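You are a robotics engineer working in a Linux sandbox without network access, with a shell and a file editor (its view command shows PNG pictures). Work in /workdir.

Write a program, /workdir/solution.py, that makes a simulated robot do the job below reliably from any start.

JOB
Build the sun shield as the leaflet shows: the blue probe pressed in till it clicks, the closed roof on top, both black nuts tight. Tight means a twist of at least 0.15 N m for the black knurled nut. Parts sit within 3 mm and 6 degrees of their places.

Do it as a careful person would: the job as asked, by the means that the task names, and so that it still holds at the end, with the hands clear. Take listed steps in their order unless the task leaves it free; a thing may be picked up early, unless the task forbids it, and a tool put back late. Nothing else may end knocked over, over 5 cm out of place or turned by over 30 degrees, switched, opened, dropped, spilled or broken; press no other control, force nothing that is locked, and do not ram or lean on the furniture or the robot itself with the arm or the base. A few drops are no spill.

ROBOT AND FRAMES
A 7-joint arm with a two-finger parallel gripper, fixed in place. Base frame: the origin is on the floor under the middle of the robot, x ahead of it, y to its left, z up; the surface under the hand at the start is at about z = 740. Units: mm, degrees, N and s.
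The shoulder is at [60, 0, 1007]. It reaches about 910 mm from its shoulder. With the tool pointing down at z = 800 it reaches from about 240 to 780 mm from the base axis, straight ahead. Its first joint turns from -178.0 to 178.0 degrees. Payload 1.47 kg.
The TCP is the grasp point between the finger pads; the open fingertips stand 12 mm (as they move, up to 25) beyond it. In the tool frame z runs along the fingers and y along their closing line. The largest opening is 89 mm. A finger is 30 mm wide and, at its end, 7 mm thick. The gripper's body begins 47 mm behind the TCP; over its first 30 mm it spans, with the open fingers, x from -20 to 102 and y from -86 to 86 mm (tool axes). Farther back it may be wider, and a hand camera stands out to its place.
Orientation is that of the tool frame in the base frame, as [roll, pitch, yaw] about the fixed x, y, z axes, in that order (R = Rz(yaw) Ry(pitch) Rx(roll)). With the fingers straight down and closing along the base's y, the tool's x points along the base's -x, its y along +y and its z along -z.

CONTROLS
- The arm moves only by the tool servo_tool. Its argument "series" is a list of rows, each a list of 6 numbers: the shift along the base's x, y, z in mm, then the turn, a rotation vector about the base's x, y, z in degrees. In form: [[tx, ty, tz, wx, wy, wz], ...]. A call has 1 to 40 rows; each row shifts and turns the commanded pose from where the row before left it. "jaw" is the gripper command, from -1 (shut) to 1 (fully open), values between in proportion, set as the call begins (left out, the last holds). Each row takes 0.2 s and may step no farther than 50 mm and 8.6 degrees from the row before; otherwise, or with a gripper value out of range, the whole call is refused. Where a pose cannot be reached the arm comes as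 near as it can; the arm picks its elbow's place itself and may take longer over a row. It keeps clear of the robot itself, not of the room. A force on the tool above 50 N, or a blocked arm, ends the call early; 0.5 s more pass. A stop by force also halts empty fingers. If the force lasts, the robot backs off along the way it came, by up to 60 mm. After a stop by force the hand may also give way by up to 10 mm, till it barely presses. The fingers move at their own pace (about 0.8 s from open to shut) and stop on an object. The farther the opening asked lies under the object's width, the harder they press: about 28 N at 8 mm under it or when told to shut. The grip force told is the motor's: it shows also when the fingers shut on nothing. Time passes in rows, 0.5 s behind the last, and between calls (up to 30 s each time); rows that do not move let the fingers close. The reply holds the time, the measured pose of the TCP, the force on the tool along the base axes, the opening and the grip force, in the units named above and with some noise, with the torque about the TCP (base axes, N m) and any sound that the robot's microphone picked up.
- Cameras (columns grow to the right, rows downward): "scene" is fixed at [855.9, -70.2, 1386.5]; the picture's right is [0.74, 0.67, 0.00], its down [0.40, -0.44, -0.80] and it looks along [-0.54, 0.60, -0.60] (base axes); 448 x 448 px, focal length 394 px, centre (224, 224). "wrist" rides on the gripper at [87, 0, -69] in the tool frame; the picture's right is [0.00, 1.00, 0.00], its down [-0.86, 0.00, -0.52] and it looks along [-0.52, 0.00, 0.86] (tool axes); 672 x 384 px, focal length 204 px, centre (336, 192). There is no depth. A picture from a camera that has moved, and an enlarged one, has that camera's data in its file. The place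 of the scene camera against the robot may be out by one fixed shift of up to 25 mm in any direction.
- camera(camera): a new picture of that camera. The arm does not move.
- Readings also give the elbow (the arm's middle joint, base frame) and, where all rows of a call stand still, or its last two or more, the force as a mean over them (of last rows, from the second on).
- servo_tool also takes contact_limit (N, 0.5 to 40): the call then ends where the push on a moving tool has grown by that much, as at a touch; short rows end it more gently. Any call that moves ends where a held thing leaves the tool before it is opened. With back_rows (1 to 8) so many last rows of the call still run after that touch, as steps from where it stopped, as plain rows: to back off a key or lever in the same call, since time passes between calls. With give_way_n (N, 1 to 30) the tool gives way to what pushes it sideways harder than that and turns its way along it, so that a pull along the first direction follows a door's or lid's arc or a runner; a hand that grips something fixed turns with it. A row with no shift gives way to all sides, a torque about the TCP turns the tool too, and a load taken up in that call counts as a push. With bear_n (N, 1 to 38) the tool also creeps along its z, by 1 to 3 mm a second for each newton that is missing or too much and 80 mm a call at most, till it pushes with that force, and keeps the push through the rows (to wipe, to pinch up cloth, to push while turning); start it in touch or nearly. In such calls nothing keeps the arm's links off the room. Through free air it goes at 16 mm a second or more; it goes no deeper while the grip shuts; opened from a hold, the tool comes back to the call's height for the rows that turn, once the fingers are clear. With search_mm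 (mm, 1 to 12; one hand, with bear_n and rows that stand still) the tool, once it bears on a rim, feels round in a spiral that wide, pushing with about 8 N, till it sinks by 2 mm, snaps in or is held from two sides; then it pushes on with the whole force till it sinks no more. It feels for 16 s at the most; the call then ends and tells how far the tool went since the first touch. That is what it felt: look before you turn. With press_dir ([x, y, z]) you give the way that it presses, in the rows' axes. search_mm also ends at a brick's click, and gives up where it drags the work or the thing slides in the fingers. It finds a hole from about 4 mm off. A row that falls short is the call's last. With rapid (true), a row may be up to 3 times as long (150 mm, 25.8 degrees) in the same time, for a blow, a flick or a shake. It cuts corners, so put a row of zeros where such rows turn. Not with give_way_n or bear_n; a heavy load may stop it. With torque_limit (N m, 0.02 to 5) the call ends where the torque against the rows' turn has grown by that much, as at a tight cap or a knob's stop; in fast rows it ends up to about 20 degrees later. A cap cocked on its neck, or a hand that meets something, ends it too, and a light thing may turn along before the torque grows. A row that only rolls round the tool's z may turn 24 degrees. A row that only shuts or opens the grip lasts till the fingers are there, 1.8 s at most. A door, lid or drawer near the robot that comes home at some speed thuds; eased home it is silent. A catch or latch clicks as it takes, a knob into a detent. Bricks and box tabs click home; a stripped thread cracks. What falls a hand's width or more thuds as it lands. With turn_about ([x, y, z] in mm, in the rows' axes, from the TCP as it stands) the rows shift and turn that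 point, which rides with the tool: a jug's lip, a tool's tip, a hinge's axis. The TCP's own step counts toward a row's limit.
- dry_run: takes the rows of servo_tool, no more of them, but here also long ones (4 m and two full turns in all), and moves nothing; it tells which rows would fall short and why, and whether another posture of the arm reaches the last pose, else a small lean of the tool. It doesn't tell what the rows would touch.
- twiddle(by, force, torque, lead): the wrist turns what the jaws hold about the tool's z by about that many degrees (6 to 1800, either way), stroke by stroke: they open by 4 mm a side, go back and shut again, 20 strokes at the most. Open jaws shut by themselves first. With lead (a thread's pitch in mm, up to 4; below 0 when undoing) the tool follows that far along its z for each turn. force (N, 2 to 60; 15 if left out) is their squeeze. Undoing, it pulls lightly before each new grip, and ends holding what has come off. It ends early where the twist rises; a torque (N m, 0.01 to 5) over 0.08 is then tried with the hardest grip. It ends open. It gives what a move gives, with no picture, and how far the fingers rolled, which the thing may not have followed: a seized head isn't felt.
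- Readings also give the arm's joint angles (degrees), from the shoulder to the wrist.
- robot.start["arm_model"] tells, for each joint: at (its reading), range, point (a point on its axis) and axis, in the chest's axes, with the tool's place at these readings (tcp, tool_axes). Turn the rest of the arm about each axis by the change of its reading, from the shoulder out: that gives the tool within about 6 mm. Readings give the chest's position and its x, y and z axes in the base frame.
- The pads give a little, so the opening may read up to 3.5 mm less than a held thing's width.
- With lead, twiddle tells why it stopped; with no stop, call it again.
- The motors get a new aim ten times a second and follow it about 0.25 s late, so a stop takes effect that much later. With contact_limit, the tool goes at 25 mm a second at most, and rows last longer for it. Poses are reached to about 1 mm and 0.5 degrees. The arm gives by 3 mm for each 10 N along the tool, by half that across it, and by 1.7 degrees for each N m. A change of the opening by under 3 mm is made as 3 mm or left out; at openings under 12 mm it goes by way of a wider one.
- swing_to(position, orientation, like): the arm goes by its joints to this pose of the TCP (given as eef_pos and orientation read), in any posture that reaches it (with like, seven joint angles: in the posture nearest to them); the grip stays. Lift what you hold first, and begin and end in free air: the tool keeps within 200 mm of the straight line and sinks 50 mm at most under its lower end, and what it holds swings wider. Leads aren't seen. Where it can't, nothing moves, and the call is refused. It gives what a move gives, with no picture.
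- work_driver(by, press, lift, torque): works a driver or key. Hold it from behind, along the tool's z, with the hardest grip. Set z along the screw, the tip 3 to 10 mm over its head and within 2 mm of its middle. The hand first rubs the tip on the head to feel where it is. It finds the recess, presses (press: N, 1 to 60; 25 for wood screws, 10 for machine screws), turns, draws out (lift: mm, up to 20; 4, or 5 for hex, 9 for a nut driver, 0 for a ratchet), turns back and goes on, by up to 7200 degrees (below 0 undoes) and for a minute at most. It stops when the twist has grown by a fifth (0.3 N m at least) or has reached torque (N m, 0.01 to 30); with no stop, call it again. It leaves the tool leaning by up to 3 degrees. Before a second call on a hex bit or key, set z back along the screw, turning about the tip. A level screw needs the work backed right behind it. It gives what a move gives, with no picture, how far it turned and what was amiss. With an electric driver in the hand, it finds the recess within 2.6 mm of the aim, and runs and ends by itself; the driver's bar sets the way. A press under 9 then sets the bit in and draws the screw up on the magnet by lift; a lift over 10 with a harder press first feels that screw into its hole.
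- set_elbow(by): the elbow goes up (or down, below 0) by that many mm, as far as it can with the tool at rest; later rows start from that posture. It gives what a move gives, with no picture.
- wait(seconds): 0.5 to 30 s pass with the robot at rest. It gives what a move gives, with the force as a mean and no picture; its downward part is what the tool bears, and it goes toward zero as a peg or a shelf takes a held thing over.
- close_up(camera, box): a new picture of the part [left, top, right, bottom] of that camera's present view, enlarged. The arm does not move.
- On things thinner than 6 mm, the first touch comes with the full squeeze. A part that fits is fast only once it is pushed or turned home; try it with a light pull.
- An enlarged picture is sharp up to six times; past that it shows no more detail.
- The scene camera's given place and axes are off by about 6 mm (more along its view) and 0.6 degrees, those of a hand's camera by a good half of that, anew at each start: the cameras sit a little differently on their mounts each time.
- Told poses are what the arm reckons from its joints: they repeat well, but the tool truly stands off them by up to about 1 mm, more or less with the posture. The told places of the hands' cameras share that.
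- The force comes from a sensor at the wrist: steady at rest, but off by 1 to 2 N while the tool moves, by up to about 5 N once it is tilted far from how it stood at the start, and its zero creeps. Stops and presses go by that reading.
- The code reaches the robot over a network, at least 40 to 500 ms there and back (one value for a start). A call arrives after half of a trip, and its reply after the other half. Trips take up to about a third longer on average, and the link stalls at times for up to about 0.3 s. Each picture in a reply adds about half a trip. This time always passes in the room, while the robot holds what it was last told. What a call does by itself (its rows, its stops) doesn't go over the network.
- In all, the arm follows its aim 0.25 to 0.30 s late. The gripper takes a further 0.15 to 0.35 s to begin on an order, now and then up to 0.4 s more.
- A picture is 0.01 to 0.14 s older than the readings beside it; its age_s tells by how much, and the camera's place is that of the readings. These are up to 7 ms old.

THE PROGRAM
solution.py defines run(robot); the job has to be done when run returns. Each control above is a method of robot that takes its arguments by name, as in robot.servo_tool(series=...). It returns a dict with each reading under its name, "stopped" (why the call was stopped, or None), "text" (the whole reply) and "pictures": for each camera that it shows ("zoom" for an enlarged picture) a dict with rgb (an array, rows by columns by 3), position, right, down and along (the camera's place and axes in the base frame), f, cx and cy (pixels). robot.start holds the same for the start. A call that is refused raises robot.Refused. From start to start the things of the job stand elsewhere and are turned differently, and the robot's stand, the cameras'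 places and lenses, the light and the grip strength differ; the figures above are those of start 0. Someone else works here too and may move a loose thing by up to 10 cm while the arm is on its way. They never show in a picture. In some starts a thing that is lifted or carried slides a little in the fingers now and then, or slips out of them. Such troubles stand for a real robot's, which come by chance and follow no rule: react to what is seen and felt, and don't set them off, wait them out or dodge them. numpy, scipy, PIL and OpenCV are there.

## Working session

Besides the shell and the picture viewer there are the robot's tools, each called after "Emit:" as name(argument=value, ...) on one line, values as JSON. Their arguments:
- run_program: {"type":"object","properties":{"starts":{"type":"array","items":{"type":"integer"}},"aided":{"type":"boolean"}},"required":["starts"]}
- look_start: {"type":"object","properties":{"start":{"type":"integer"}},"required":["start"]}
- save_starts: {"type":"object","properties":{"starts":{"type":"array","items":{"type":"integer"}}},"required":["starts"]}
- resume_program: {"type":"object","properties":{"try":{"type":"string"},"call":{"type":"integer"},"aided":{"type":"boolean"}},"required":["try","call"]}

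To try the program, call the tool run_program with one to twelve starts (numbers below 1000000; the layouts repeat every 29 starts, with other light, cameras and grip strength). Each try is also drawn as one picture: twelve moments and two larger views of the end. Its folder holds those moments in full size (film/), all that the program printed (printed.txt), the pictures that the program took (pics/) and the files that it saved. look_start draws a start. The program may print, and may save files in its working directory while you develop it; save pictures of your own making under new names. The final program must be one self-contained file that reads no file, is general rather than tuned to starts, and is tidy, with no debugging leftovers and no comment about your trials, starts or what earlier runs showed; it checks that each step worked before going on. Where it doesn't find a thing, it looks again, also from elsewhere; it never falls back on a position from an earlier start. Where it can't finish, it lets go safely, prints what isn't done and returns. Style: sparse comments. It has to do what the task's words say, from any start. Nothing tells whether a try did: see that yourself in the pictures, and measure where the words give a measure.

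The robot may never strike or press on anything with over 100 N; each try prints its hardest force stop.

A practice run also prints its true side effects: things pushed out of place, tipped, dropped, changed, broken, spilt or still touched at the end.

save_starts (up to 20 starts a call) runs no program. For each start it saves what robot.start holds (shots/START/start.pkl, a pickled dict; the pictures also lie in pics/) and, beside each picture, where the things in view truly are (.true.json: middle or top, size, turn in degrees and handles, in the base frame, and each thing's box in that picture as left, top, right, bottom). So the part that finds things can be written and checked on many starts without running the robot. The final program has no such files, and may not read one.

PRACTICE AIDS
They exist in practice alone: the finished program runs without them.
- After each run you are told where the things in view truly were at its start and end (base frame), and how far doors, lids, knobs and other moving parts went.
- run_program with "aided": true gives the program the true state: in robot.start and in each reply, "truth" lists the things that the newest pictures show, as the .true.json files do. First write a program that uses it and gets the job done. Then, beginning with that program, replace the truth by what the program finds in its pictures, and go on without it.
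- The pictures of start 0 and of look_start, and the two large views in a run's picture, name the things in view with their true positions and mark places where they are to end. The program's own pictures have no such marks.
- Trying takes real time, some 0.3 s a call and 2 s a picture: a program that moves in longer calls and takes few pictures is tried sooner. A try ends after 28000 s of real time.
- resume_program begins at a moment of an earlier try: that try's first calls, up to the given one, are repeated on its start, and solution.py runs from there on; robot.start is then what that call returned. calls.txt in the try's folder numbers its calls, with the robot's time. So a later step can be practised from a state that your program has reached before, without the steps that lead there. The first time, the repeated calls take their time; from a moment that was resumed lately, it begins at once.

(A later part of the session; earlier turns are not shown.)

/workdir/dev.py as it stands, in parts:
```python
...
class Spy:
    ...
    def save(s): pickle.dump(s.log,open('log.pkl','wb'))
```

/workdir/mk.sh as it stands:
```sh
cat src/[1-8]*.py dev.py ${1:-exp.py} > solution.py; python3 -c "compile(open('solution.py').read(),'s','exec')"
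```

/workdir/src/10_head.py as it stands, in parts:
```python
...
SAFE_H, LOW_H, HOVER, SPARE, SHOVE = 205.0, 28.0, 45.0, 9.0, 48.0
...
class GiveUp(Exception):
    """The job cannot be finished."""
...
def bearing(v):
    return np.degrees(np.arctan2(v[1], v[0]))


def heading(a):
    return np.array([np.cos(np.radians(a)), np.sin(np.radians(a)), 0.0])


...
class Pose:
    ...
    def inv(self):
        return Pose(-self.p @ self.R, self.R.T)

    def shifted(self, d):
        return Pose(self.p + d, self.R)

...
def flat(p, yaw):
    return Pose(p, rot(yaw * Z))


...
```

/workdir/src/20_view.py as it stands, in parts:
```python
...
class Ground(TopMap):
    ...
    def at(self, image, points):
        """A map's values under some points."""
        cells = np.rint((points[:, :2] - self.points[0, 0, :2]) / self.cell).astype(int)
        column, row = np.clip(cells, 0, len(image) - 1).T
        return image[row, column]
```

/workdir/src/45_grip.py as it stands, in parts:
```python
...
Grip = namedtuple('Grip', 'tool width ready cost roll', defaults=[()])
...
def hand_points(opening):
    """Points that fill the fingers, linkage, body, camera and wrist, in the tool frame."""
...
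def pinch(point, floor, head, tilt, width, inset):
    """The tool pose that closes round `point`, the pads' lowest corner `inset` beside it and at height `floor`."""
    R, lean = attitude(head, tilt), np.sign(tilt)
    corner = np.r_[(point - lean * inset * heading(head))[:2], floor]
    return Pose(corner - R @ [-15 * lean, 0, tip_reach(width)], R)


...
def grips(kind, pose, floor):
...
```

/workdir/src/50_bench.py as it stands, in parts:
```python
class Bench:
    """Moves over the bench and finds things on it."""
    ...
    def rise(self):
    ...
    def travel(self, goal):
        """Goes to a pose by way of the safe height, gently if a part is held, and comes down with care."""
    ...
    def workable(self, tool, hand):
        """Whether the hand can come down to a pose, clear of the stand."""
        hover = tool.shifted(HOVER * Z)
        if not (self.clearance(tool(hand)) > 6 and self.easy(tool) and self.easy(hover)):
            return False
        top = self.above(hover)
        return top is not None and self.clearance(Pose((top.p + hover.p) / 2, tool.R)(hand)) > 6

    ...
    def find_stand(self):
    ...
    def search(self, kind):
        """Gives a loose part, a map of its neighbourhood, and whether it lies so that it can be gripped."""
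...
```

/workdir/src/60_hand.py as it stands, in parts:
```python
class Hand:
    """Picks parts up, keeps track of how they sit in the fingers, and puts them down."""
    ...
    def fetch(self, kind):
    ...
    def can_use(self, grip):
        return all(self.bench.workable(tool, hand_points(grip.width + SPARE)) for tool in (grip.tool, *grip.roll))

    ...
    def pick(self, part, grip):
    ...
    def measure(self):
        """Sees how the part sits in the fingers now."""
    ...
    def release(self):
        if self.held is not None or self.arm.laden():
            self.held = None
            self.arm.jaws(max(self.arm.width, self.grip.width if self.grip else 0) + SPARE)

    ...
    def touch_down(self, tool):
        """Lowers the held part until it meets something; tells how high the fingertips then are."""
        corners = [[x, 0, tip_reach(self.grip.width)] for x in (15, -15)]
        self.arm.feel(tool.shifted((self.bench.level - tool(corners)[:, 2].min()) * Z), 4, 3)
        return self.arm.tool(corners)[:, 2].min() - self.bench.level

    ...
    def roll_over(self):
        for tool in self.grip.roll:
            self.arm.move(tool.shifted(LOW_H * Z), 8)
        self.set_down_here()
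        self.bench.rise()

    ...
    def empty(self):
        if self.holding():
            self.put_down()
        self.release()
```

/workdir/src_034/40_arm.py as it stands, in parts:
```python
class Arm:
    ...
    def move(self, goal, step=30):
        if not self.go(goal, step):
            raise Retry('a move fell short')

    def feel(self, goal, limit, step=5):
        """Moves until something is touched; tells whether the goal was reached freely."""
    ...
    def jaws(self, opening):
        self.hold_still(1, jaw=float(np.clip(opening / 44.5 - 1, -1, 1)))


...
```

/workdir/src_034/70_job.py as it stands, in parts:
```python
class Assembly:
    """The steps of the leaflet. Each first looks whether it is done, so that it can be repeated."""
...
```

Emit:
run_program(starts=[154,150,175,153,156], aided=true)

```text
start 154: the program ran to its end; ended at 204 s after 130 calls; force stops 0; side effects: none; picture: runs/036_start154/film.png
truly, at the start (base frame, mm): white louvre ring middle [193.0, 586.0, 749.0], turned 62.0 degrees; white louvre ring middle [348.0, 640.0, 749.0], turned 42.0 degrees; white louvre ring middle [529.0, 475.0, 749.0], turned 29.0 degrees; white shield roof middle [308.0, 373.0, 749.0], turned 84.0 degrees; blue air probe middle [463.0, 573.0, 747.0], turned 3.0 degrees; black knurled nut middle [444.0, 306.0, 747.0], turned -36.0 degrees; black knurled nut middle [489.0, 393.0, 747.0], turned -43.0 degrees; wooden probe holder middle [397.0, 331.0, 747.0], turned -45.0 degrees; shield stand middle [383.0, 494.0, 805.0], turned -45.0 degrees
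truly, at the end (base frame, mm): white louvre ring middle [193.0, 586.0, 749.0], turned 62.0 degrees; white louvre ring middle [348.0, 640.0, 749.0], turned 42.0 degrees; white louvre ring middle [529.0, 475.0, 749.0], turned 29.0 degrees; white shield roof middle [308.0, 373.0, 749.0], turned 84.0 degrees; blue air probe middle [463.0, 573.0, 747.0], turned 3.0 degrees; black knurled nut middle [444.0, 306.0, 747.0], turned -36.0 degrees; black knurled nut middle [439.0, 377.0, 747.0], turned -46.0 degrees; wooden probe holder middle [397.0, 331.0, 747.0], turned -45.0 degrees; shield stand middle [383.0, 494.0, 805.0], turned -45.0 degrees; shield leaflet middle [634.0, 755.0, 873.0], turned -44.0 degrees
forced 102.50909489723642 23.9
cand [491.82 392.24 740.45] 0.86544406
side? [492.76 384.63 752.45] [-0.23  0.97  0.  ] 0.9081632653061225 True
[([444.0, 306.0, 747.0], 0), ([492.0, 392.0, 752.0], 90)]
forced 103.17535892678801 23.1
cand [489.82 397.24 740.45] 0.9542216
inverted? [490.03 395.95 754.45] [-0. -0. -1.] 0.88 True
[]
cand [489.82 397.24 740.45] 0.9503026
touch down 1.65023081730601
cand [486.82 391.24 740.45] 0.87538075
touch down 1.3558093219877492
cand [488.82 391.24 740.45] 0.9846356
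held [ 0.21  0.03 28.17] [-0.  0. -1.]
[([444.0, 306.0, 747.0], 0), ([489.0, 390.0, 775.0], 0)]
touch down 3.157988107639767

start 150: the program ran to its end; ended at 210 s after 130 calls; force stops 0; side effects: none; picture: runs/036_start150/film.png
truly, at the start (base frame, mm): white louvre ring middle [207.0, 510.0, 749.0], turned -42.0 degrees; white louvre ring middle [315.0, 550.0, 749.0], turned 57.0 degrees; white louvre ring middle [307.0, 330.0, 749.0], turned -44.0 degrees; white shield roof middle [479.0, 520.0, 749.0], turned 38.0 degrees; blue air probe middle [547.0, 332.0, 747.0], turned -21.0 degrees; black knurled nut middle [269.0, 433.0, 747.0], turned -58.0 degrees; black knurled nut middle [524.0, 290.0, 747.0], turned 140.0 degrees; shield stand middle [419.0, 387.0, 805.0], turned -45.0 degrees; wooden probe holder middle [433.0, 225.0, 747.0], turned -45.0 degrees; scrap tray middle [329.0, 718.0, 754.0], turned -45.0 degrees
truly, at the end (base frame, mm): white louvre ring middle [207.0, 510.0, 749.0], turned -42.0 degrees; white louvre ring middle [315.0, 550.0, 749.0], turned 57.0 degrees; white louvre ring middle [307.0, 330.0, 749.0], turned -44.0 degrees; white shield roof middle [479.0, 520.0, 749.0], turned 38.0 degrees; blue air probe middle [547.0, 332.0, 747.0], turned -21.0 degrees; black knurled nut middle [269.0, 433.0, 747.0], turned -58.0 degrees; black knurled nut middle [520.0, 240.0, 747.0], turned 118.0 degrees; wooden probe holder middle [433.0, 225.0, 747.0], turned -45.0 degrees; shield stand middle [419.0, 387.0, 805.0], turned -45.0 degrees; shield leaflet middle [665.0, 651.0, 873.0], turned -49.0 degrees
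forced 92.12534326152553 23.2
cand [522.41 288.5  741.74] 0.87750673
side? [522.81 281.86 753.74] [-0.03  1.    0.  ] 0.9081632653061225 True
[([269.0, 433.0, 747.0], 0), ([523.0, 288.0, 752.0], 90)]
forced 91.83412192107596 23.2
cand [521.41 289.5  741.74] 0.94958323
inverted? [522.3  289.95 755.74] [ 0. -0. -1.] 0.85 True
[([269.0, 433.0, 747.0], 0), ([522.0, 289.0, 747.0], 180)]
cand [521.41 289.5  741.74] 0.9574689
touch down 0.7570721563957932
cand [515.41 287.5  741.74] 0.85388315
touch down 0.7681622010105684
cand [515.41 290.5  741.74] 0.974924
held [-0.89  0.13 28.49] [ 0.  0. -1.]
[([269.0, 433.0, 747.0], 0), ([515.0, 290.0, 775.0], 1)]
touch down 3.041516766468817

start 175: the program ran to its end; ended at 203 s after 130 calls; force stops 0; side effects: none; picture: runs/036_start175/film.png
truly, at the start (base frame, mm): white louvre ring middle [211.0, 359.0, 749.0], turned -71.0 degrees; white louvre ring middle [292.0, 587.0, 749.0], turned -5.0 degrees; white louvre ring middle [453.0, 534.0, 749.0], turned -106.0 degrees; white shield roof middle [480.0, 380.0, 749.0], turned -175.0 degrees; blue air probe middle [386.0, 338.0, 747.0], turned 167.0 degrees; black knurled nut middle [380.0, 238.0, 747.0], turned 150.0 degrees; black knurled nut middle [440.0, 295.0, 747.0], turned -71.0 degrees; wooden probe holder middle [327.0, 260.0, 747.0], turned -45.0 degrees; shield stand middle [313.0, 423.0, 805.0], turned -45.0 degrees
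truly, at the end (base frame, mm): white louvre ring middle [211.0, 359.0, 749.0], turned -71.0 degrees; white louvre ring middle [292.0, 587.0, 749.0], turned -5.0 degrees; white louvre ring middle [453.0, 534.0, 749.0], turned -106.0 degrees; white shield roof middle [480.0, 380.0, 749.0], turned -175.0 degrees; blue air probe middle [386.0, 338.0, 747.0], turned 167.0 degrees; black knurled nut middle [380.0, 238.0, 747.0], turned 150.0 degrees; black knurled nut middle [307.0, 325.0, 747.0], turned 95.0 degrees; wooden probe holder middle [327.0, 260.0, 747.0], turned -45.0 degrees; shield stand middle [313.0, 423.0, 805.0], turned -45.0 degrees
forced 97.74393525800568 24.0
cand [438.4  293.37 740.46] 0.8780829
side? [439.11 286.76 752.46] [-0.12  0.99  0.  ] 0.9183673469387755 True
[([380.0, 238.0, 747.0], 0), ([438.0, 294.0, 752.0], 90)]
forced 97.03196954682288 23.0
cand [436.4  297.37 740.46] 0.9192366
inverted? [436.5  296.43 754.46] [ 0. -0. -1.] 0.86 True
[([380.0, 238.0, 747.0], 0), ([437.0, 297.0, 747.0], 180)]
cand [436.4  297.37 740.46] 0.9430704
touch down 1.5361958672864375
cand [433.4  296.37 740.46] 0.85481393
touch down 1.6448439169446374
cand [433.4  295.37 740.46] 0.9758523
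held [-0.35  0.01 27.9 ] [-0.01  0.   -1.  ]
[([380.0, 238.0, 747.0], 0), ([433.0, 295.0, 775.0], 0)]
touch down 2.7152255099987315

start 153: the program crashed; ended at 33 s after 30 calls; force stops 0; side effects: none; picture: runs/036_start153/film.png
truly, at the start (base frame, mm): white louvre ring middle [283.0, 480.0, 749.0], turned -78.0 degrees; white louvre ring middle [584.0, 545.0, 749.0], turned 169.0 degrees; white louvre ring middle [331.0, 658.0, 749.0], turned 89.0 degrees; white shield roof middle [541.0, 407.0, 749.0], turned 157.0 degrees; blue air probe middle [644.0, 403.0, 747.0], turned -71.0 degrees; black knurled nut middle [552.0, 633.0, 747.0], turned -87.0 degrees; black knurled nut middle [561.0, 302.0, 747.0], turned 7.0 degrees
truly, at the end (base frame, mm): white louvre ring middle [283.0, 480.0, 749.0], turned -78.0 degrees; white louvre ring middle [584.0, 545.0, 749.0], turned 169.0 degrees; white louvre ring middle [331.0, 658.0, 749.0], turned 89.0 degrees; white shield roof middle [541.0, 407.0, 749.0], turned 157.0 degrees; blue air probe middle [644.0, 403.0, 747.0], turned -71.0 degrees; black knurled nut middle [552.0, 633.0, 747.0], turned -87.0 degrees; black knurled nut middle [561.0, 302.0, 747.0], turned 7.0 degrees; shield stand middle [454.0, 494.0, 805.0], turned -45.0 degrees; shield leaflet middle [688.0, 747.0, 873.0], turned -41.0 degrees; wooden probe holder middle [468.0, 331.0, 747.0], turned -45.0 degrees; scrap tray middle [364.0, 824.0, 754.0], turned -45.0 degrees
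Traceback (most recent call last):
  File "solution.py", line 1595, in run
    head=force(part.pose(9.1*Z),arm.side(part.pose.p)+np.array([90,-90,60,-60,120,-120]),b.level+1.2+2,5)
  File "solution.py", line 1592, in force
    else: raise GiveUp('no forced roll')
          ^^^^^^^^^^^^^^^^^^^^^^^^^^^^^^
<run_path>.GiveUp: no forced roll

start 156: the program crashed; ended at 33 s after 30 calls; force stops 0; side effects: none; picture: runs/036_start156/film.png
truly, at the start (base frame, mm): white louvre ring middle [290.0, 303.0, 749.0], turned 135.0 degrees; white louvre ring middle [268.0, 583.0, 749.0], turned 54.0 degrees; white louvre ring middle [208.0, 409.0, 749.0], turned 16.0 degrees; white shield roof middle [568.0, 335.0, 749.0], turned -11.0 degrees; blue air probe middle [351.0, 324.0, 747.0], turned 147.0 degrees; black knurled nut middle [489.0, 170.0, 747.0], turned 172.0 degrees; black knurled nut middle [310.0, 461.0, 747.0], turned -66.0 degrees; wooden probe holder middle [433.0, 225.0, 747.0], turned -45.0 degrees; shield stand middle [419.0, 387.0, 805.0], turned -45.0 degrees
truly, at the end (base frame, mm): white louvre ring middle [290.0, 303.0, 749.0], turned 135.0 degrees; white louvre ring middle [268.0, 583.0, 749.0], turned 54.0 degrees; white louvre ring middle [208.0, 409.0, 749.0], turned 16.0 degrees; white shield roof middle [568.0, 335.0, 749.0], turned -11.0 degrees; blue air probe middle [351.0, 324.0, 747.0], turned 147.0 degrees; black knurled nut middle [489.0, 170.0, 747.0], turned 172.0 degrees; black knurled nut middle [310.0, 461.0, 747.0], turned -66.0 degrees; shield stand middle [419.0, 387.0, 805.0], turned -45.0 degrees; wooden probe holder middle [433.0, 225.0, 747.0], turned -45.0 degrees; scrap tray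 middle [329.0, 718.0, 754.0], turned -45.0 degrees
Traceback (most recent call last):
  File "solution.py", line 1595, in run
    head=force(part.pose(9.1*Z),arm.side(part.pose.p)+np.array([90,-90,60,-60,120,-120]),b.level+1.2+2,5)
  File "solution.py", line 1592, in force
    else: raise GiveUp('no forced roll')
          ^^^^^^^^^^^^^^^^^^^^^^^^^^^^^^
<run_path>.GiveUp: no forced roll
```

```bash
cd /workdir && cat > exp_flip2.py <<'E'
def run(robot):
    spy=Spy(robot); job=Assembly(spy); spy.job=job
    b,h,arm=job.bench,job.hand,job.arm
    cand=Bench.candidates; pd=Hand.touch_down
    try:
        b.find_stand()
        part,ground,_=b.search('nut')
        place=[part.pose.p]
        def only(self,kind):
            for c in cand(self,kind):
                if np.linalg.norm((c.pose.p-place[0])[:2])<60: print('cand',c.pose.p,c.score); yield c
        Bench.candidates=only
        def td(self,tool):
            r=pd(self,tool); place[0]=(arm.tool@self.held).p if self.part else place[0]; print('touch down',r,place[0]); return r
        Hand.touch_down=td
        def truth(): print([(t['centre'],t['tilt']) for t in spy.truth if 'nut' in t['name']])
        def force(knurl,heads,floor,inset):
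            for head in heads:
                g=Grip(pinch(knurl,floor,head,55,24,inset),24,False,0,[pinch(knurl,floor,head,t,24,18*(t<0)) for t in (35,15,0,-28)])
                if h.can_use(g): break
            else: raise GiveUp('no forced roll')
            arm.jaws(33); b.travel(g.tool.shifted(HOVER*Z)); arm.feel(g.tool,5,4); arm.jaws(0); h.grip=g; h.held=Pose(np.zeros(3)); h.part=None
            arm.move(arm.aim.shifted(LOW_H*Z),8); h.roll_over(); return head
        def bring(targets):
            part,ground,_=b.search('nut')
            for target in targets:
                if b.ground.at(b.ground.room,target[None])[0]<17: continue
                for g in sorted(grips('nut',part.pose,b.level),key=lambda g:g.cost):
                    if g.roll or not h.can_use(g): continue
                    for turn in range(0,360,45):
                        t=flat(target*[1,1,0],turn)@Pose(part.pose.p*[-1,-1,0])@g.tool
                        if b.workable(t,hand_points(33)):
                            h.pick(part,g); b.travel(t.shifted(HOVER*Z)); h.touch_down(t); h.release(); b.rise(); print('brought to',b.stand.inv()(target)); return
            raise GiveUp('no place')
        def get():
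            for k in range(4):
                try: h.empty(); h.fetch('nut'); break
                except Retry as e: print('retry',e)
            h.measure(); print('held',h.held.p,h.held.R[:,2]); truth(); h.empty()
        rng=np.random.default_rng(int(abs(robot.start['eef_pos'][0])*10))
        force(part.pose(9.1*Z),arm.side(part.pose.p)+np.array([90,-90,60,-60,120,-120]),b.level+1.2+2,5)
        if rng.random()<0.5:
            part,ground,up=b.search('nut'); force(part.pose(9.1*Z),[bearing(part.pose.R[:,2])],b.level+1.2,7.3)
        b.stacked=4; b.plugged=True
        bring([b.stand.p+100*heading(a) for a in rng.uniform(0,360,20)])
        get()
        b.stacked=0; b.plugged=False
        side=arm.side(b.stand.p); tg=[b.stand.p+r*heading(side+a) for r,a in zip(rng.uniform(80,95,60),rng.uniform(-70,70,60))]
        b.stacked=4
        tg=[t for t in tg if not any(map(h.can_use,grips('nut',flat(t,0),b.level)))]
        b.stacked=0
        bring(tg); b.stacked=4
        get()
    except GiveUp as e: print('gave up',e)
    finally:
        Bench.candidates=cand; Hand.touch_down=pd; spy.save()
E
sh mk.sh exp_flip2.py
```

```text
(no output)
```

Emit:
run_program(starts=[154,150,175,149,183,179], aided=true)

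```text
start 154: the program crashed; ended at 49 s after 36 calls; force stops 0; side effects: none; picture: runs/037_start154/film.png
truly, at the start (base frame, mm): white louvre ring middle [193.0, 586.0, 749.0], turned 62.0 degrees; white louvre ring middle [348.0, 640.0, 749.0], turned 42.0 degrees; white louvre ring middle [529.0, 475.0, 749.0], turned 29.0 degrees; white shield roof middle [308.0, 373.0, 749.0], turned 84.0 degrees; blue air probe middle [463.0, 573.0, 747.0], turned 3.0 degrees; black knurled nut middle [444.0, 306.0, 747.0], turned -36.0 degrees; black knurled nut middle [489.0, 393.0, 747.0], turned -43.0 degrees; wooden probe holder middle [397.0, 331.0, 747.0], turned -45.0 degrees; shield stand middle [383.0, 494.0, 805.0], turned -45.0 degrees
truly, at the end (base frame, mm): white louvre ring middle [193.0, 586.0, 749.0], turned 62.0 degrees; white louvre ring middle [348.0, 640.0, 749.0], turned 42.0 degrees; white louvre ring middle [529.0, 475.0, 749.0], turned 29.0 degrees; white shield roof middle [308.0, 373.0, 749.0], turned 84.0 degrees; blue air probe middle [463.0, 573.0, 747.0], turned 3.0 degrees; black knurled nut middle [444.0, 306.0, 747.0], turned -36.0 degrees; black knurled nut middle [492.0, 391.0, 747.0], turned -36.0 degrees; wooden probe holder middle [397.0, 331.0, 747.0], turned -45.0 degrees; shield stand middle [383.0, 494.0, 805.0], turned -45.0 degrees; shield leaflet middle [634.0, 755.0, 873.0], turned -44.0 degrees
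Traceback (most recent call last):
  File "solution.py", line 1607, in run
    force(part.pose(9.1*Z),arm.side(part.pose.p)+np.array([90,-90,60,-60,120,-120]),b.level+1.2+2,5)
    ~~~~~^^^^^^^^^^^^^^^^^^^^^^^^^^^^^^^^^^^^^^^^^^^^^^^^^^^^^^^^^^^^^^^^^^^^^^^^^^^^^^^^^^^^^^^^^^^
  File "solution.py", line 1589, in force
    arm.move(arm.aim.shifted(LOW_H*Z),8); h.roll_over(); return head
    ~~~~~~~~^^^^^^^^^^^^^^^^^^^^^^^^^^^^
  File "solution.py", line 591, in move
    if not self.go(goal, step):
           ~~~~~~~^^^^^^^^^^^^
  File "solution.py", line 587, in go
    self.read(self.robot.servo_tool(series=self.rows(goal, step)))
    ~~~~~~~~~^^^^^^^^^^^^^^^^^^^^^^^^^^^^^^^^^^^^^^^^^^^^^^^^^^^^^
  File "solution.py", line 520, in read
    raise Retry('it slipped out of the fingers')
<run_path>.Retry: it slipped out of the fingers

start 150: the program crashed; ended at 438 s after 227 calls; force stops 0; side effects: none; picture: runs/037_start150/film.png
truly, at the start (base frame, mm): white louvre ring middle [207.0, 510.0, 749.0], turned -42.0 degrees; white louvre ring middle [315.0, 550.0, 749.0], turned 57.0 degrees; white louvre ring middle [307.0, 330.0, 749.0], turned -44.0 degrees; white shield roof middle [479.0, 520.0, 749.0], turned 38.0 degrees; blue air probe middle [547.0, 332.0, 747.0], turned -21.0 degrees; black knurled nut middle [269.0, 433.0, 747.0], turned -58.0 degrees; black knurled nut middle [524.0, 290.0, 747.0], turned 140.0 degrees; shield stand middle [419.0, 387.0, 805.0], turned -45.0 degrees; wooden probe holder middle [433.0, 225.0, 747.0], turned -45.0 degrees; scrap tray middle [329.0, 718.0, 754.0], turned -45.0 degrees
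truly, at the end (base frame, mm): white louvre ring middle [207.0, 510.0, 749.0], turned -42.0 degrees; white louvre ring middle [315.0, 550.0, 749.0], turned 57.0 degrees; white louvre ring middle [307.0, 330.0, 749.0], turned -44.0 degrees; white shield roof middle [478.0, 522.0, 749.0], turned 35.0 degrees; blue air probe middle [547.0, 332.0, 747.0], turned -21.0 degrees; black knurled nut middle [269.0, 433.0, 747.0], turned -58.0 degrees; black knurled nut middle [528.0, 441.0, 747.0], turned 178.0 degrees; shield stand middle [419.0, 387.0, 805.0], turned -45.0 degrees; wooden probe holder middle [433.0, 225.0, 747.0], turned -45.0 degrees; shield leaflet middle [665.0, 651.0, 873.0], turned -49.0 degrees; scrap tray middle [329.0, 718.0, 754.0], turned -45.0 degrees
41 289.48 741.61] 0.8793411
touch down -0.050111286830315294 [338.35 446.98 753.11]
brought to [-98.88 -14.95   0.  ]
cand [330.41 453.48 741.61] 0.86281097
touch down 0.14988871316973018 [374.31 510.73 753.91]
cand [366.41 513.48 741.61] 0.8822286
retry it slipped out of the fingers
cand [404.41 495.48 741.61] 0.998753
held [ 9.74  0.14 29.69] [-0.21 -0.   -0.98]
[([269.0, 433.0, 747.0], 0), ([404.0, 495.0, 775.0], 0)]
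touch down 3.150036907522235 [396.3  545.83 741.13]
cand [395.41 546.48 741.61] 0.9985223
touch down 2.6251359691633525 [467.87 452.86 741.81]
brought to [-10.45  80.88   0.  ]
cand [467.41 453.48 741.61] 0.9978912
cand [467.41 454.48 741.61] 0.9967945
cand [466.41 454.48 741.61] 0.99827605
cand [467.41 454.48 741.61] 0.9969155
cand [471.41 453.48 741.61] 0.99732417
touch down 1.6088669101086452 [521.66 467.33 741.91]
cand [522.41 467.48 741.61] 0.9921242
held [-0.68  0.15 28.48] [-0. -0. -1.]
[([269.0, 433.0, 747.0], 0), ([521.0, 467.0, 775.0], 0)]
Traceback (most recent call last):
  File "solution.py", line 1619, in run
    get()
    ~~~^^
  File "solution.py", line 1605, in get
    h.measure(); print('held',h.held.p,h.held.R[:,2]); truth(); h.empty()
                                                                ~~~~~~~^^
  File "solution.py", line 1260, in empty
    self.put_down()
    ~~~~~~~~~~~~~^^
  File "solution.py", line 1238, in put_down
    if not (self.arm.tool.p[2] < low.p[2] + 10 and self.can_skim(low) and self.arm.glide(low, 8)):
                                                                          ~~~~~~~~~~~~~~^^^^^^^^
  File "solution.py", line 573, in glide
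    return all(self.feel(pose, limit, 12) if limit else self.go(pose, 12) for pose in self.way(goal)[5::6])
  File "solution.py", line 573, in <genexpr>
    return all(self.feel(pose, limit, 12) if limit else self.go(pose, 12) for pose in self.way(goal)[5::6])
               ~~~~~~~~~^^^^^^^^^^^^^^^^^
  File "solution.py", line 597, in feel
    self.read(self.robot.servo_tool(series=self.rows(goal, step), contact_limit=limit))
    ~~~~~~~~~^^^^^^^^^^^^^^^^^^^^^^^^^^^^^^^^^^^^^^^^^^^^^^^^^^^^^^^^^^^^^^^^^^^^^^^^^^
  File "solution.py", line 520, in read
    raise Retry('it slipped out of the fingers')
<run_path>.Retry: it slipped out of the fingers

start 175: the program ran to its end; ended at 226 s after 133 calls; force stops 0; side effects: none; picture: runs/037_start175/film.png
truly, at the start (base frame, mm): white louvre ring middle [211.0, 359.0, 749.0], turned -71.0 degrees; white louvre ring middle [292.0, 587.0, 749.0], turned -5.0 degrees; white louvre ring middle [453.0, 534.0, 749.0], turned -106.0 degrees; white shield roof middle [480.0, 380.0, 749.0], turned -175.0 degrees; blue air probe middle [386.0, 338.0, 747.0], turned 167.0 degrees; black knurled nut middle [380.0, 238.0, 747.0], turned 150.0 degrees; black knurled nut middle [440.0, 295.0, 747.0], turned -71.0 degrees; wooden probe holder middle [327.0, 260.0, 747.0], turned -45.0 degrees; shield stand middle [313.0, 423.0, 805.0], turned -45.0 degrees
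truly, at the end (base frame, mm): white louvre ring middle [211.0, 359.0, 749.0], turned -71.0 degrees; white louvre ring middle [292.0, 587.0, 749.0], turned -5.0 degrees; white louvre ring middle [453.0, 534.0, 749.0], turned -106.0 degrees; white shield roof middle [480.0, 380.0, 749.0], turned -175.0 degrees; blue air probe middle [386.0, 338.0, 747.0], turned 167.0 degrees; black knurled nut middle [380.0, 238.0, 747.0], turned 150.0 degrees; black knurled nut middle [451.0, 308.0, 747.0], turned -175.0 degrees; wooden probe holder middle [327.0, 260.0, 747.0], turned -45.0 degrees; shield stand middle [313.0, 423.0, 805.0], turned -45.0 degrees
touch down 2.3466777037417614 [440.55 294.51 740.75]
cand [438.51 291.31 740.75] 0.876778
touch down 0.46966708123386525 [309.5  322.6  752.97]
brought to [ 67.88 -73.44   0.  ]
cand [309.51 312.31 740.75] 0.82115805
touch down 0.286088446597887 [398.35 286.96 753.07]
cand [407.51 287.31 740.75] 0.860476
touch down 0.744016273235161 [405.03 286.87 742.99]
cand [404.51 285.31 740.75] 0.9716973
held [-0.24 -0.01 27.04] [-0.01  0.   -1.  ]
[([380.0, 238.0, 747.0], 0), ([404.0, 286.0, 775.0], 0)]
touch down 1.9517356873221843 [450.83 309.11 740.56]
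cand [452.51 307.31 740.75] 0.98201764
gave up no place

start 149: the program ran to its end; ended at 40 s after 30 calls; force stops 0; side effects: none; picture: runs/037_start149/film.png
truly, at the start (base frame, mm): white louvre ring middle [154.0, 549.0, 749.0], turned 116.0 degrees; white louvre ring middle [282.0, 622.0, 749.0], turned 169.0 degrees; white louvre ring middle [312.0, 385.0, 749.0], turned -136.0 degrees; white shield roof middle [502.0, 590.0, 749.0], turned -134.0 degrees; blue air probe middle [238.0, 509.0, 747.0], turned -120.0 degrees; black knurled nut middle [349.0, 305.0, 747.0], turned 117.0 degrees; black knurled nut middle [475.0, 422.0, 747.0], turned 11.0 degrees
truly, at the end (base frame, mm): white louvre ring middle [154.0, 549.0, 749.0], turned 116.0 degrees; white louvre ring middle [282.0, 622.0, 749.0], turned 169.0 degrees; white louvre ring middle [312.0, 385.0, 749.0], turned -136.0 degrees; white shield roof middle [502.0, 590.0, 749.0], turned -134.0 degrees; blue air probe middle [238.0, 509.0, 747.0], turned -120.0 degrees; black knurled nut middle [349.0, 305.0, 747.0], turned 117.0 degrees; black knurled nut middle [475.0, 422.0, 747.0], turned 11.0 degrees; wooden probe holder middle [397.0, 331.0, 747.0], turned -45.0 degrees; shield stand middle [383.0, 494.0, 805.0], turned -45.0 degrees
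gave up no forced roll

start 183: the program crashed; ended at 370 s after 209 calls; force stops 0; side effects: none; picture: runs/037_start183/film.png
truly, at the start (base frame, mm): white louvre ring middle [193.0, 586.0, 749.0], turned 62.0 degrees; white louvre ring middle [348.0, 640.0, 749.0], turned 42.0 degrees; white louvre ring middle [529.0, 475.0, 749.0], turned 29.0 degrees; white shield roof middle [308.0, 373.0, 749.0], turned 84.0 degrees; blue air probe middle [463.0, 573.0, 747.0], turned 3.0 degrees; black knurled nut middle [444.0, 306.0, 747.0], turned -36.0 degrees; black knurled nut middle [489.0, 393.0, 747.0], turned -43.0 degrees; shield stand middle [383.0, 494.0, 805.0], turned -45.0 degrees; wooden probe holder middle [397.0, 331.0, 747.0], turned -45.0 degrees
truly, at the end (base frame, mm): white louvre ring middle [193.0, 586.0, 749.0], turned 62.0 degrees; white louvre ring middle [348.0, 640.0, 749.0], turned 42.0 degrees; white louvre ring middle [529.0, 475.0, 749.0], turned 29.0 degrees; white shield roof middle [308.0, 373.0, 749.0], turned 84.0 degrees; blue air probe middle [462.0, 581.0, 748.0], turned 93.0 degrees; black knurled nut middle [444.0, 306.0, 747.0], turned -36.0 degrees; black knurled nut middle [415.0, 573.0, 747.0], turned 82.0 degrees; shield stand middle [383.0, 494.0, 805.0], turned -45.0 degrees; wooden probe holder middle [397.0, 331.0, 747.0], turned -45.0 degrees; shield leaflet middle [634.0, 755.0, 873.0], turned -44.0 degrees; scrap tray middle [293.0, 824.0, 754.0], turned -45.0 degrees
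touch down 3.0907164279150265 [489.53 393.22 739.91]
cand [492.12 394.22 739.91] 0.8354249
touch down 0.5302418671287796 [380.5  392.81 752.02]
brought to [ 68.71 -72.66   0.  ]
cand [374.12 383.22 739.91] 0.8095716
touch down 0.4302418671287569 [438.03 373.59 751.92]
cand [431.12 371.22 739.91] 0.8419663
cand [422.35 412.97 739.91] 0.6721214
cand [432.08 370.76 739.91] 0.86407864
cand [429.23 371.51 739.91] 0.83840406
touch down 1.3963711766099323 [431.83 372.1  743.36]
cand [433.12 372.22 739.91] 0.96314126
retry the nut stayed on the bench
cand [433.12 371.22 739.91] 0.96951115
held [ 0.03 -0.2  27.68] [-0. -0. -1.]
[([444.0, 306.0, 747.0], 0), ([433.0, 372.0, 776.0], 1)]
touch down 2.395778844950428 [482.38 364.71 739.51]
cand [484.12 365.22 739.91] 0.9735925
touch down 2.622034522990134 [414.51 573.45 739.61]
brought to [-34.11  78.91   0.  ]
cand [415.12 573.22 739.91] 0.9975331
retry the nut lies out of reach
cand [415.12 573.22 739.91] 0.9971873
retry the nut lies out of reach
cand [415.12 573.22 739.91] 0.99612856
retry the nut lies out of reach
cand [415.12 573.22 739.91] 0.9961659
retry the nut lies out of reach
Traceback (most recent call last):
  File "solution.py", line 1619, in run
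    get()
    ~~~^^
  File "solution.py", line 1605, in get
    h.measure(); print('held',h.held.p,h.held.R[:,2]); truth(); h.empty()
    ~~~~~~~~~^^
  File "solution.py", line 1135, in measure
    raise Retry(f'the {name} slipped out')
<run_path>.Retry: the nut slipped out

start 179: the program ran to its end; ended at 183 s after 98 calls; force stops 0; side effects: none; picture: runs/037_start179/film.png
truly, at the start (base frame, mm): white louvre ring middle [207.0, 510.0, 749.0], turned -42.0 degrees; white louvre ring middle [315.0, 550.0, 749.0], turned 57.0 degrees; white louvre ring middle [307.0, 330.0, 749.0], turned -44.0 degrees; white shield roof middle [479.0, 520.0, 749.0], turned 38.0 degrees; blue air probe middle [547.0, 332.0, 747.0], turned -21.0 degrees; black knurled nut middle [269.0, 433.0, 747.0], turned -58.0 degrees; black knurled nut middle [524.0, 290.0, 747.0], turned 140.0 degrees; black clamp knob middle [212.0, 834.0, 849.0], turned -45.0 degrees; orange battery cover middle [212.0, 834.0, 829.0], turned -45.0 degrees; green cell middle [212.0, 810.0, 790.0], turned -45.0 degrees; burnt cell middle [188.0, 834.0, 790.0], turned -45.0 degrees; green cell middle [236.0, 834.0, 790.0], turned -45.0 degrees; scrap tray middle [329.0, 718.0, 754.0], turned -45.0 degrees; field battery base middle [212.0, 834.0, 797.0], turned -45.0 degrees
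truly, at the end (base frame, mm): white louvre ring middle [207.0, 510.0, 749.0], turned -42.0 degrees; white louvre ring middle [315.0, 550.0, 749.0], turned 57.0 degrees; white louvre ring middle [307.0, 330.0, 749.0], turned -44.0 degrees; white shield roof middle [479.0, 520.0, 749.0], turned 38.0 degrees; blue air probe middle [547.0, 332.0, 747.0], turned -21.0 degrees; black knurled nut middle [269.0, 433.0, 747.0], turned -58.0 degrees; black knurled nut middle [510.0, 270.0, 747.0], turned 128.0 degrees; black clamp knob middle [212.0, 834.0, 849.0], turned -45.0 degrees; orange battery cover middle [212.0, 834.0, 829.0], turned -45.0 degrees; green cell middle [212.0, 810.0, 790.0], turned -45.0 degrees; burnt cell middle [188.0, 834.0, 790.0], turned -45.0 degrees
touch down -0.13999656874409538 [523.59 290.04 741.34]
cand [524.26 290.62 741.34] 0.89216995
touch down 0.3379980470411965 [450.92 292.86 753.62]
brought to [ 89.91 -43.77   0.  ]
cand [451.26 283.62 741.34] 0.8692509
retry it slipped out of the fingers
cand [436.47 300.11 741.34] 0.6677873
gave up no usable nut was found
```

```bash
cd /workdir && for r in 179 150 183; do echo == $r; grep -E "grip nut|shove|locate nut|left the tool|perched|put down|jaws<pick.*-1.0|go<move<pick" runs/037_start$r/trace.txt | cut -c1-200 | sed 's/F \[.*\] w/w/' ; done | head -130
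```

```text
== 179
38.7 locate nut [523.59 290.04 741.34] [-0.67  0.43  0.  ] [0. 0. 1.] 0.88
79.1 locate nut [524.09 282.6  753.34] [-0.16 -8.02 12.  ] [-0.04  1.    0.  ] 0.9285714285714286
90.0 locate nut [524.35 283.38 753.34] [0.26 0.78 0.  ] [-0.04  1.    0.  ] 0.96
92.8 locate nut [524.28 283.38 753.34] [-0.08 -0.    0.  ] [-0.04  1.    0.  ] 0.96
95.3 locate nut [524.24 283.41 753.34] [-0.03  0.03  0.  ] [-0.04  1.    0.  ] 0.94
57 97.4 servo hold_still<jaws<pick {'jaw': -1.0} [523.7, 286.9, 769.0] [179.9, 12.0, 91.9] w 23.1 27.9 [ 35  34   0 103 -14  50 -48] 
58 99.0 servo go<move<pick  [523.7, 286.8, 797.1] [179.9, 12.0, 91.9] w 23.1 28.4 [ 34  31   1 103 -13  54 -48] 
128.6 locate nut [451.12 292.86 753.34] [-0.14  9.24 12.  ] [ 0.05 -1.    0.  ] 0.9285714285714286
128.6 grip nut 24 False 0 42 44.8 -87.33972929215308
71 131.0 servo hold_still<jaws<pick {'jaw': -0.26} [398.2, 246.5, 946.4] [-180.0, -16.0, 36.0] w 33.3 0.1 [ 36 -19   1 145   0  38   0] 
140.7 locate nut [451.08 292.4  753.34] [-0.03 -0.46  0.  ] [ 0.05 -1.    0.  ] 0.93
143.5 locate nut [451.06 292.43 753.34] [-0.03  0.03  0.  ] [ 0.05 -1.    0.  ] 0.89
146.0 locate nut [450.76 292.58 753.34] [-0.29  0.15  0.  ] [ 0.05 -1.    0.  ] 0.92
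79 148.1 servo hold_still<jaws<pick {'jaw': -1.0} [451.3, 288.5, 769.1] [179.8, 11.8, -87.1] w 23.1 27.9 [ 31  20   3 130  21  26 102] 
80 149.8 servo go<move<pick  [451.6, 288.3, 796.8] [-180.0, 11.9, -87.2] w 23.1 28.0 [ 32  16   2 130  20  29 104] 
82 158.1 servo go<<genexpr><glide  [464.2, 278.5, 945.6] [-180.0, 11.9, 1.8] w 0.0 21.0 [ 27  13   5 103   5  74  29] ['heard: thud', 'stopped in row 13: the 
167.3 locate nut [442.71 309.63 753.34] [ 6.24  9.53 12.  ] [-0.88 -0.48  0.  ] 0.10416666666666667
== 150
33.7 locate nut [523.57 291.13 741.61] [0.17 0.65 0.  ] [0. 0. 1.] 0.88
70.2 locate nut [522.85 282.25 753.61] [ 0.44 -7.22 12.  ] [-0.04  1.    0.  ] 0.8979591836734694
80.1 locate nut [523.01 283.23 753.61] [0.16 0.98 0.  ] [-0.04  1.    0.  ] 0.96
82.5 locate nut [522.74 282.98 753.61] [-0.27 -0.25  0.  ] [-0.04  1.    0.  ] 0.96
84.6 locate nut [522.89 283.02 753.61] [0.15 0.04 0.  ] [-0.04  1.    0.  ] 0.94
57 86.1 servo hold_still<jaws<pick {'jaw': -1.0} [522.8, 286.8, 769.3] [180.0, 12.0, 92.1] w 23.2 28.1 [ 35  34   0 103 -13  50 -48] 
58 87.6 servo go<move<pick  [522.5, 286.7, 797.9] [179.9, 11.9, 92.1] w 23.2 27.9 [ 34  31   1 103 -13  53 -48] 
113.6 locate nut [337.84 446.19 753.61] [ 7.43 -7.29 12.  ] [-0.73  0.68  0.  ] 0.8979591836734694
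113.6 grip nut 24 False 0 42 43.8 137.2401773146838
123.7 locate nut [337.43 446.98 753.61] [-0.41  0.78  0.  ] [-0.73  0.68  0.  ] 0.95
126.0 locate nut [337.39 446.35 753.61] [-0.05 -0.63  0.  ] [-0.73  0.68  0.  ] 0.96
128.1 locate nut [337.36 446.69 753.61] [-0.03  0.34  0.  ] [-0.73  0.68  0.  ] 0.93
79 129.8 servo hold_still<jaws<pick {'jaw': -1.0} [334.6, 449.1, 769.1] [-179.8, 12.0, 137.1] w 23.2 27.9 [ 64  30  -2 112 -16  43 -63] 
80 131.3 servo go<move<pick  [334.3, 448.4, 797.5] [-179.8, 11.9, 137.1] w 23.2 28.0 [ 63  26  -1 112 -15  47 -64] 
139.6 put down [370.81 510.34 770.55] 0.14988871316973018
148.4 locate nut [375.27 511.19 753.61] [ 8.87 -2.29 12.  ] [-1.   -0.04  0.  ] 0.9270833333333334
148.4 grip nut 24 False 4 0 1.2 2.365985065627598
161.7 locate nut [374.63 511.54 753.61] [-0.64  0.35  0.  ] [-1.   -0.04  0.  ] 0.9285714285714286
164.0 locate nut [374.71 511.52 753.61] [ 0.07 -0.02  0.  ] [-1.   -0.04  0.  ] 0.9387755102040817
166.1 locate nut [374.84 511.67 753.61] [0.13 0.15 0.  ] [-1.   -0.04  0.  ] 0.9081632653061225
98 167.8 servo hold_still<jaws<pick {'jaw': -1.0} [349.8, 510.8, 770.3] [-179.7, -55.1, 2.3] w 23.2 28.2 [ 76  38  -2 110 -82  51 140] 
99 169.3 servo go<move<pick  [349.6, 510.7, 798.3] [-179.7, -55.1, 2.3] w 23.2 27.4 [ 76  34  -1 111 -81  52 137] 
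101 172.3 servo go<move<roll_over  [374.1, 511.8, 799.6] [-179.9, -15.2, 2.5] w 0.0 21.4 [ 47  34  16 103 -34  41  83] ['stopped in row 3: the held thing left t
180.7 locate nut [404.06 495.36 741.61] [-0.35 -0.12  0.  ] [0. 0. 1.] 0.98
180.7 grip nut 24 True 0 12 12.4 75.00000000000001
190.2 locate nut [404.22 495.74 741.61] [0.17 0.38 0.  ] [0. 0. 1.] 0.99
192.5 locate nut [404.16 495.91 741.61] [-0.06  0.17  0.  ] [0. 0. 1.] 0.98
194.6 locate nut [404.04 496.19 741.61] [-0.12  0.28  0.  ] [0. 0. 1.] 0.91
117 196.1 servo hold_still<jaws<pick {'jaw': -1.0} [403.4, 491.7, 772.2] [-179.8, 12.0, 75.1] w 23.5 27.5 [ 55  47   1  79  -5  66 -16] 
118 197.6 servo go<move<pick  [403.3, 491.5, 800.1] [-179.8, 12.0, 75.1] w 23.5 27.8 [ 55  45   2  78  -5  69 -16] 
204.6 put down [395.24 542.13 771.05] 3.150036907522235
220.3 locate nut [396.35 546.48 741.61] [0.95 0.   0.  ] [0. 0. 1.] 1.0
229.9 locate nut [395.84 546.42 741.61] [-0.51 -0.06  0.  ] [0. 0. 1.] 0.97
232.2 locate nut [395.8  546.69 741.61] [-0.04  0.27  0.  ] [0. 0. 1.] 0.98
234.2 locate nut [396.09 546.55 741.61] [ 0.29 -0.14  0.  ] [0. 0. 1.] 0.78
137 235.8 servo hold_still<jaws<pick {'jaw': -1.0} [395.9, 546.7, 769.3] [180.0, 0.1, 0.0] w 24.5 28.3 [59 47 -1 82  1 52 58] 
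138 237.3 servo go<move<pick  [395.7, 546.7, 797.6] [179.9, 0.1, 0.0] w 24.5 28.4 [59 44  0 81  0 55 58] 
259.6 locate nut [467.65 453.92 741.61] [0.24 0.45 0.  ] [0. 0. 1.] 0.87
259.6 shove [467.65 453.92 741.61] [469.05 450.32 779.67] 180.0 [-0.37  0.   -0.93] [ 0.87 -0.5   0.  ] True
150 262.6 servo hold_still<jaws<shove {'jaw': -1.0} [427.3, 408.0, 946.8] [-180.0, -15.9, 47.8] w 0.0 22.8 [ 45   6   3 119   0  40   0] 
151 266.2 swing swing<travel<shove  [469.0, 450.2, 946.5] [179.7, -22.0, -179.8] w 0.0 22.7 [  40   47    3   51   13   98 -138] 
152 272.0 servo feel<travel<shove {'contact_limit': 6} [469.2, 450.0, 823.6] [179.8, -22.0, -179.9] w 0.0 22.8 [  40   50    4   66   12   81 -141] 
153 275.9 servo feel<shove<fetch {'contact_limit': 3} [469.4, 450.5, 782.4] [179.8, -21.9, -179.8] w 0.0 22.2 [  41   53    2   67   13   76 -143] ["stopped in
154 282.1 servo shove<fetch<get {'bear_n': 4, 'press_dir': [0, 0, -1]} [509.5, 426.3, 768.4] [179.8, -22.0, -179.8] w 0.0 22.4 [  37   59    2   59   12   80 -
290.4 locate nut [467.08 453.97 741.61] [-0.33 -0.51  0.  ] [0. 0. 1.] 1.0
290.4 shove [467.08 453.97 741.61] [468.48 450.37 779.67] 180.0 [-0.37  0.   -0.93] [ 0.87 -0.5   0.  ] True
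161 293.3 servo hold_still<jaws<shove {'jaw': -1.0} [428.1, 408.6, 947.1] [-179.9, -16.1, 48.3] w 0.0 22.1 [ 45   6   2 118   0  40   0] 
162 296.9 swing swing<travel<shove  [468.7, 449.9, 946.6] [180.0, -21.9, -180.0] w 0.0 22.5 [  40   47    4   51   12   98 -137] 
163 302.5 servo feel<travel<shove {'contact_limit': 6} [468.3, 449.9, 823.3] [-179.9, -21.9, 179.9] w 0.0 22.9 [  41   50    3   66   13   81 -141] 
164 306.4 servo feel<shove<fetch {'contact_limit': 3} [468.3, 450.2, 782.1] [-179.9, -21.9, 179.9] w 0.0 22.0 [  40   53    3   67   12   76 -142] ["stopped in
165 312.7 servo shove<fetch<get {'bear_n': 4, 'press_dir': [0, 0, -1]} [508.3, 427.7, 768.3] [-180.0, -22.0, -180.0] w 0.0 22.6 [  37   59    3   59   11   80 -
320.7 locate nut [466.61 454.02 741.61] [ 0.2  -0.46  0.  ] [0. 0. 1.] 0.88
320.7 shove [466.61 454.02 741.61] [468.97 454.02 779.67] 180.0 [-0.37  0.   -0.93] [1. 0. 0.] True
172 323.1 servo hold_still<jaws<shove {'jaw': -1.0} [427.1, 408.5, 946.7] [179.9, -16.0, 48.2] w 0.0 22.6 [ 43   6   5 119  -1  39   1] 
173 326.7 swing swing<travel<shove  [468.9, 453.7, 946.9] [179.8, -21.8, 179.9] w 0.0 22.4 [  41   48    3   50   13   98 -137] 
174 332.4 servo feel<travel<shove {'contact_limit': 6} [468.9, 453.8, 823.7] [179.8, -21.8, 179.8] w 0.0 22.5 [  40   51    4   65   12   81 -140] 
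175 336.3 servo feel<shove<fetch {'contact_limit': 3} [468.5, 453.5, 782.3] [179.9, -21.8, 179.8] w 0.0 23.3 [  41   54    2   67   13   76 -142] ["stopped in 
176 342.6 servo shove<fetch<get {'bear_n': 4, 'press_dir': [0, 0, -1]} [516.7, 454.4, 768.5] [179.8, -21.8, 179.8] w 0.0 22.5 [  39   68    3   43   12   86 -1
351.6 locate nut [467.84 453.84 741.61] [ 0.43 -0.64  0.  ] [0. 0. 1.] 1.0
351.6 shove [467.84 453.84 741.61] [470.2  453.84 779.67] 180.0 [-0.37  0.   -0.93] [1. 0. 0.] True
184 354.0 servo hold_still<jaws<shove {'jaw': -1.0} [427.3, 409.2, 946.4] [-179.9, -15.9, 48.3] w 0.0 22.7 [ 43   6   5 118  -1  40   0] 
185 357.6 swing swing<travel<shove  [469.6, 453.9, 946.6] [-179.9, -22.0, 179.8] w 0.0 22.4 [  40   49    3   48   13   99 -137] 
186 363.3 servo feel<travel<shove {'contact_limit': 6} [470.1, 454.0, 823.9] [-179.8, -22.0, 179.8] w 0.0 22.7 [  40   51    4   64   12   82 -140] 
187 367.1 servo feel<shove<fetch {'contact_limit': 3} [470.0, 453.5, 782.2] [-179.9, -21.9, 179.8] w 0.0 22.7 [  41   54    2   65   13   77 -142] ["stopped in
188 373.4 servo shove<fetch<get {'bear_n': 4, 'press_dir': [0, 0, -1]} [517.5, 453.9, 768.6] [-179.9, -22.0, 179.8] w 0.0 23.2 [  39   69    3   41   12   87 -
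382.6 locate nut [471.38 453.21 741.61] [-0.03 -0.27  0.  ] [0. 0. 1.] 0.88
382.6 grip nut 24 False 0 42 42.1 45.00000000000001
393.2 locate nut [471.47 453.57 741.61] [0.09 0.36 0.  ] [0. 0. 1.] 0.83
395.5 locate nut [471.86 453.61 741.61] [0.38 0.04 0.  ] [0. 0. 1.] 0.72
397.4 locate nut [471.92 453.96 741.61] [0.45 0.39 0.  ] [0. 0. 1.] 0.55
204 399.1 servo hold_still<jaws<pick {'jaw': -1.0} [471.5, 455.1, 771.8] [-179.9, 21.9, 45.0] w 24.8 28.0 [47 65  1 46  0 90  3] 
205 400.6 servo go<move<pick  [471.6, 455.1, 800.1] [-179.9, 21.9, 45.0] w 24.8 28.3 [47 64  1 44  0 94  3] 
409.1 put down [520.12 466.77 772.28] 1.6088669101086452
418.6 locate nut [521.52 467.31 741.61] [-0.89 -0.16  0.  ] [0. 0. 1.] 0.98
418.6 grip nut 24 True 0 0 0.0 45.00000000000001
427.8 locate nut [521.7  467.54 741.61] [0.18 0.23 0.  ] [0. 0. 1.] 0.97
430.1 locate nut [521.43 467.36 741.61] [-0.26 -0.18  0.  ] [0. 0. 1.] 0.95
432.2 locate nut [521.72 467.67 741.61] [0.28 0.31 0.  ] [0. 0. 1.] 0.87
224 434.0 servo hold_still<jaws<pick {'jaw': -1.0} [521.6, 467.2, 769.3] [180.0, 0.0, 45.1] w 24.8 27.8 [44 50  2 76 -2 54  1] 
225 435.5 servo go<move<pick  [521.6, 467.3, 797.7] [180.0, 0.0, 45.1] w 24.8 27.6 [44 47  2 76 -2 57  1] 
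227 438.4 servo feel<<genexpr><glide {'contact_limit': 8} [533.2, 429.5, 797.4] [180.0, -0.1, 45.1] w 0.0 22.6 [41 44  2 82 -2 54 -2] ['stopped in row 4: the hel
== 183
33.6 locate nut [489.53 393.22 739.91] [-0.59 -0.    0.  ] [0. 0. 1.] 0.88
69.6 locate nut [493.05 386.49 751.91] [ 0.93 -7.73 12.  ] [-0.22  0.98  0.  ] 0.8775510204081632
79.6 locate nut [492.96 386.03 751.91] [-0.09 -0.46  0.  ] [-0.22  0.98  0.  ] 0.96
81.9 locate nut [493.41 385.62 751.91] [ 0.44 -0.41  0.  ] [-0.22  0.98  0.  ] 0.96
84.0 locate nut [493.32 385.91 751.91] [-0.09  0.29  0.  ] [-0.22  0.98  0.  ] 0.96
57 85.4 servo hold_still<jaws<pick {'jaw': -1.0} [493.0, 388.6, 768.0] [179.9, 11.9, 102.8] w 23.0 27.8 [ 44  40   1  93 -14  54 -49] 
58 86.9 servo go<move<pick  [492.8, 388.7, 795.0] [179.9, 11.9, 102.8] w 23.0 28.0 [ 44  38   2  92 -13  57 -50] 
119.3 locate nut [379.75 390.81 751.91] [ 5.63  7.59 12.  ] [-0.54 -0.84  0.  ] 0.8673469387755102
119.3 grip nut 24 False 0 42 47.7 -122.41911475475347
131.4 locate nut [379.43 391.03 751.91] [-0.32  0.22  0.  ] [-0.54 -0.84  0.  ] 0.94
133.6 locate nut [379.67 391.27 751.91] [0.24 0.25 0.  ] [-0.54 -0.84  0.  ] 0.93
135.7 locate nut [379.73 391.48 751.91] [0.06 0.2  0.  ] [-0.54 -0.84  0.  ] 0.83
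81 137.4 servo hold_still<jaws<pick {'jaw': -1.0} [378.2, 386.6, 767.8] [-179.9, 12.0, -122.2] w 22.6 27.8 [ 51  20   0 133   5  15 168] 
82 138.8 servo go<move<pick  [378.0, 386.4, 795.9] [-179.9, 12.0, -122.2] w 22.6 28.3 [ 54  16  -4 133   7  20 167] 
167.1 put down [433.61 376.44 768.85] 0.4302418671287569
176.5 locate nut [427.5  367.68 751.91] [-3.61 -3.55 12.  ] [0.72 0.7  0.  ] 0.37755102040816324
176.5 perched nut [426.22 371.57 744.15] [ 3.86 -1.75  0.46] 0.43 0.87232816
182.8 locate nut [427.37 420.98 751.91] [ 5.03  8.01 12.  ] [-0.65 -0.76  0.  ] 0.20833333333333334
189.8 locate nut [439.09 375.08 751.91] [ 7.01  4.31 12.  ] [-0.93 -0.36  0.  ] 0.3979591836734694
189.8 perched nut [427.92 371.67 748.24] [ 3.63 -7.36  1.89] 0.4 0.86560357
196.1 locate nut [438.04 373.65 751.91] [ 8.81  2.13 12.  ] [-0.98 -0.21  0.  ] 0.8775510204081632
196.1 grip nut 24 False 4 0 12.7 12.190773454279253
115 197.9 servo hold_still<jaws<pick {'jaw': -0.26} [384.9, 326.7, 945.0] [-180.0, -16.0, 45.2] w 33.1 0.1 [ 43 -10   2 137   1  37  -1] 
209.3 locate nut [437.8  373.22 751.91] [-0.23 -0.42  0.  ] [-0.98 -0.21  0.  ] 0.8673469387755102
211.6 locate nut [437.7  373.09 751.91] [-0.1  -0.13  0.  ] [-0.98 -0.21  0.  ] 0.9081632653061225
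213.6 locate nut [437.74 373.23 751.91] [0.04 0.14 0.  ] [-0.98 -0.21  0.  ] 0.7755102040816326
123 215.1 servo hold_still<jaws<pick {'jaw': -1.0} [413.4, 367.4, 769.0] [180.0, -55.1, 12.1] w 23.0 28.3 [  53   23    4  135 -120   43  156] 
124 216.6 servo go<move<pick  [414.2, 367.5, 796.3] [180.0, -55.1, 12.1] w 23.0 27.9 [  52   18    4  136 -117   41  152] 
232.3 locate nut [433.2  372.12 739.91] [ 0.09 -0.11  0.  ] [0. 0. 1.] 0.88
```

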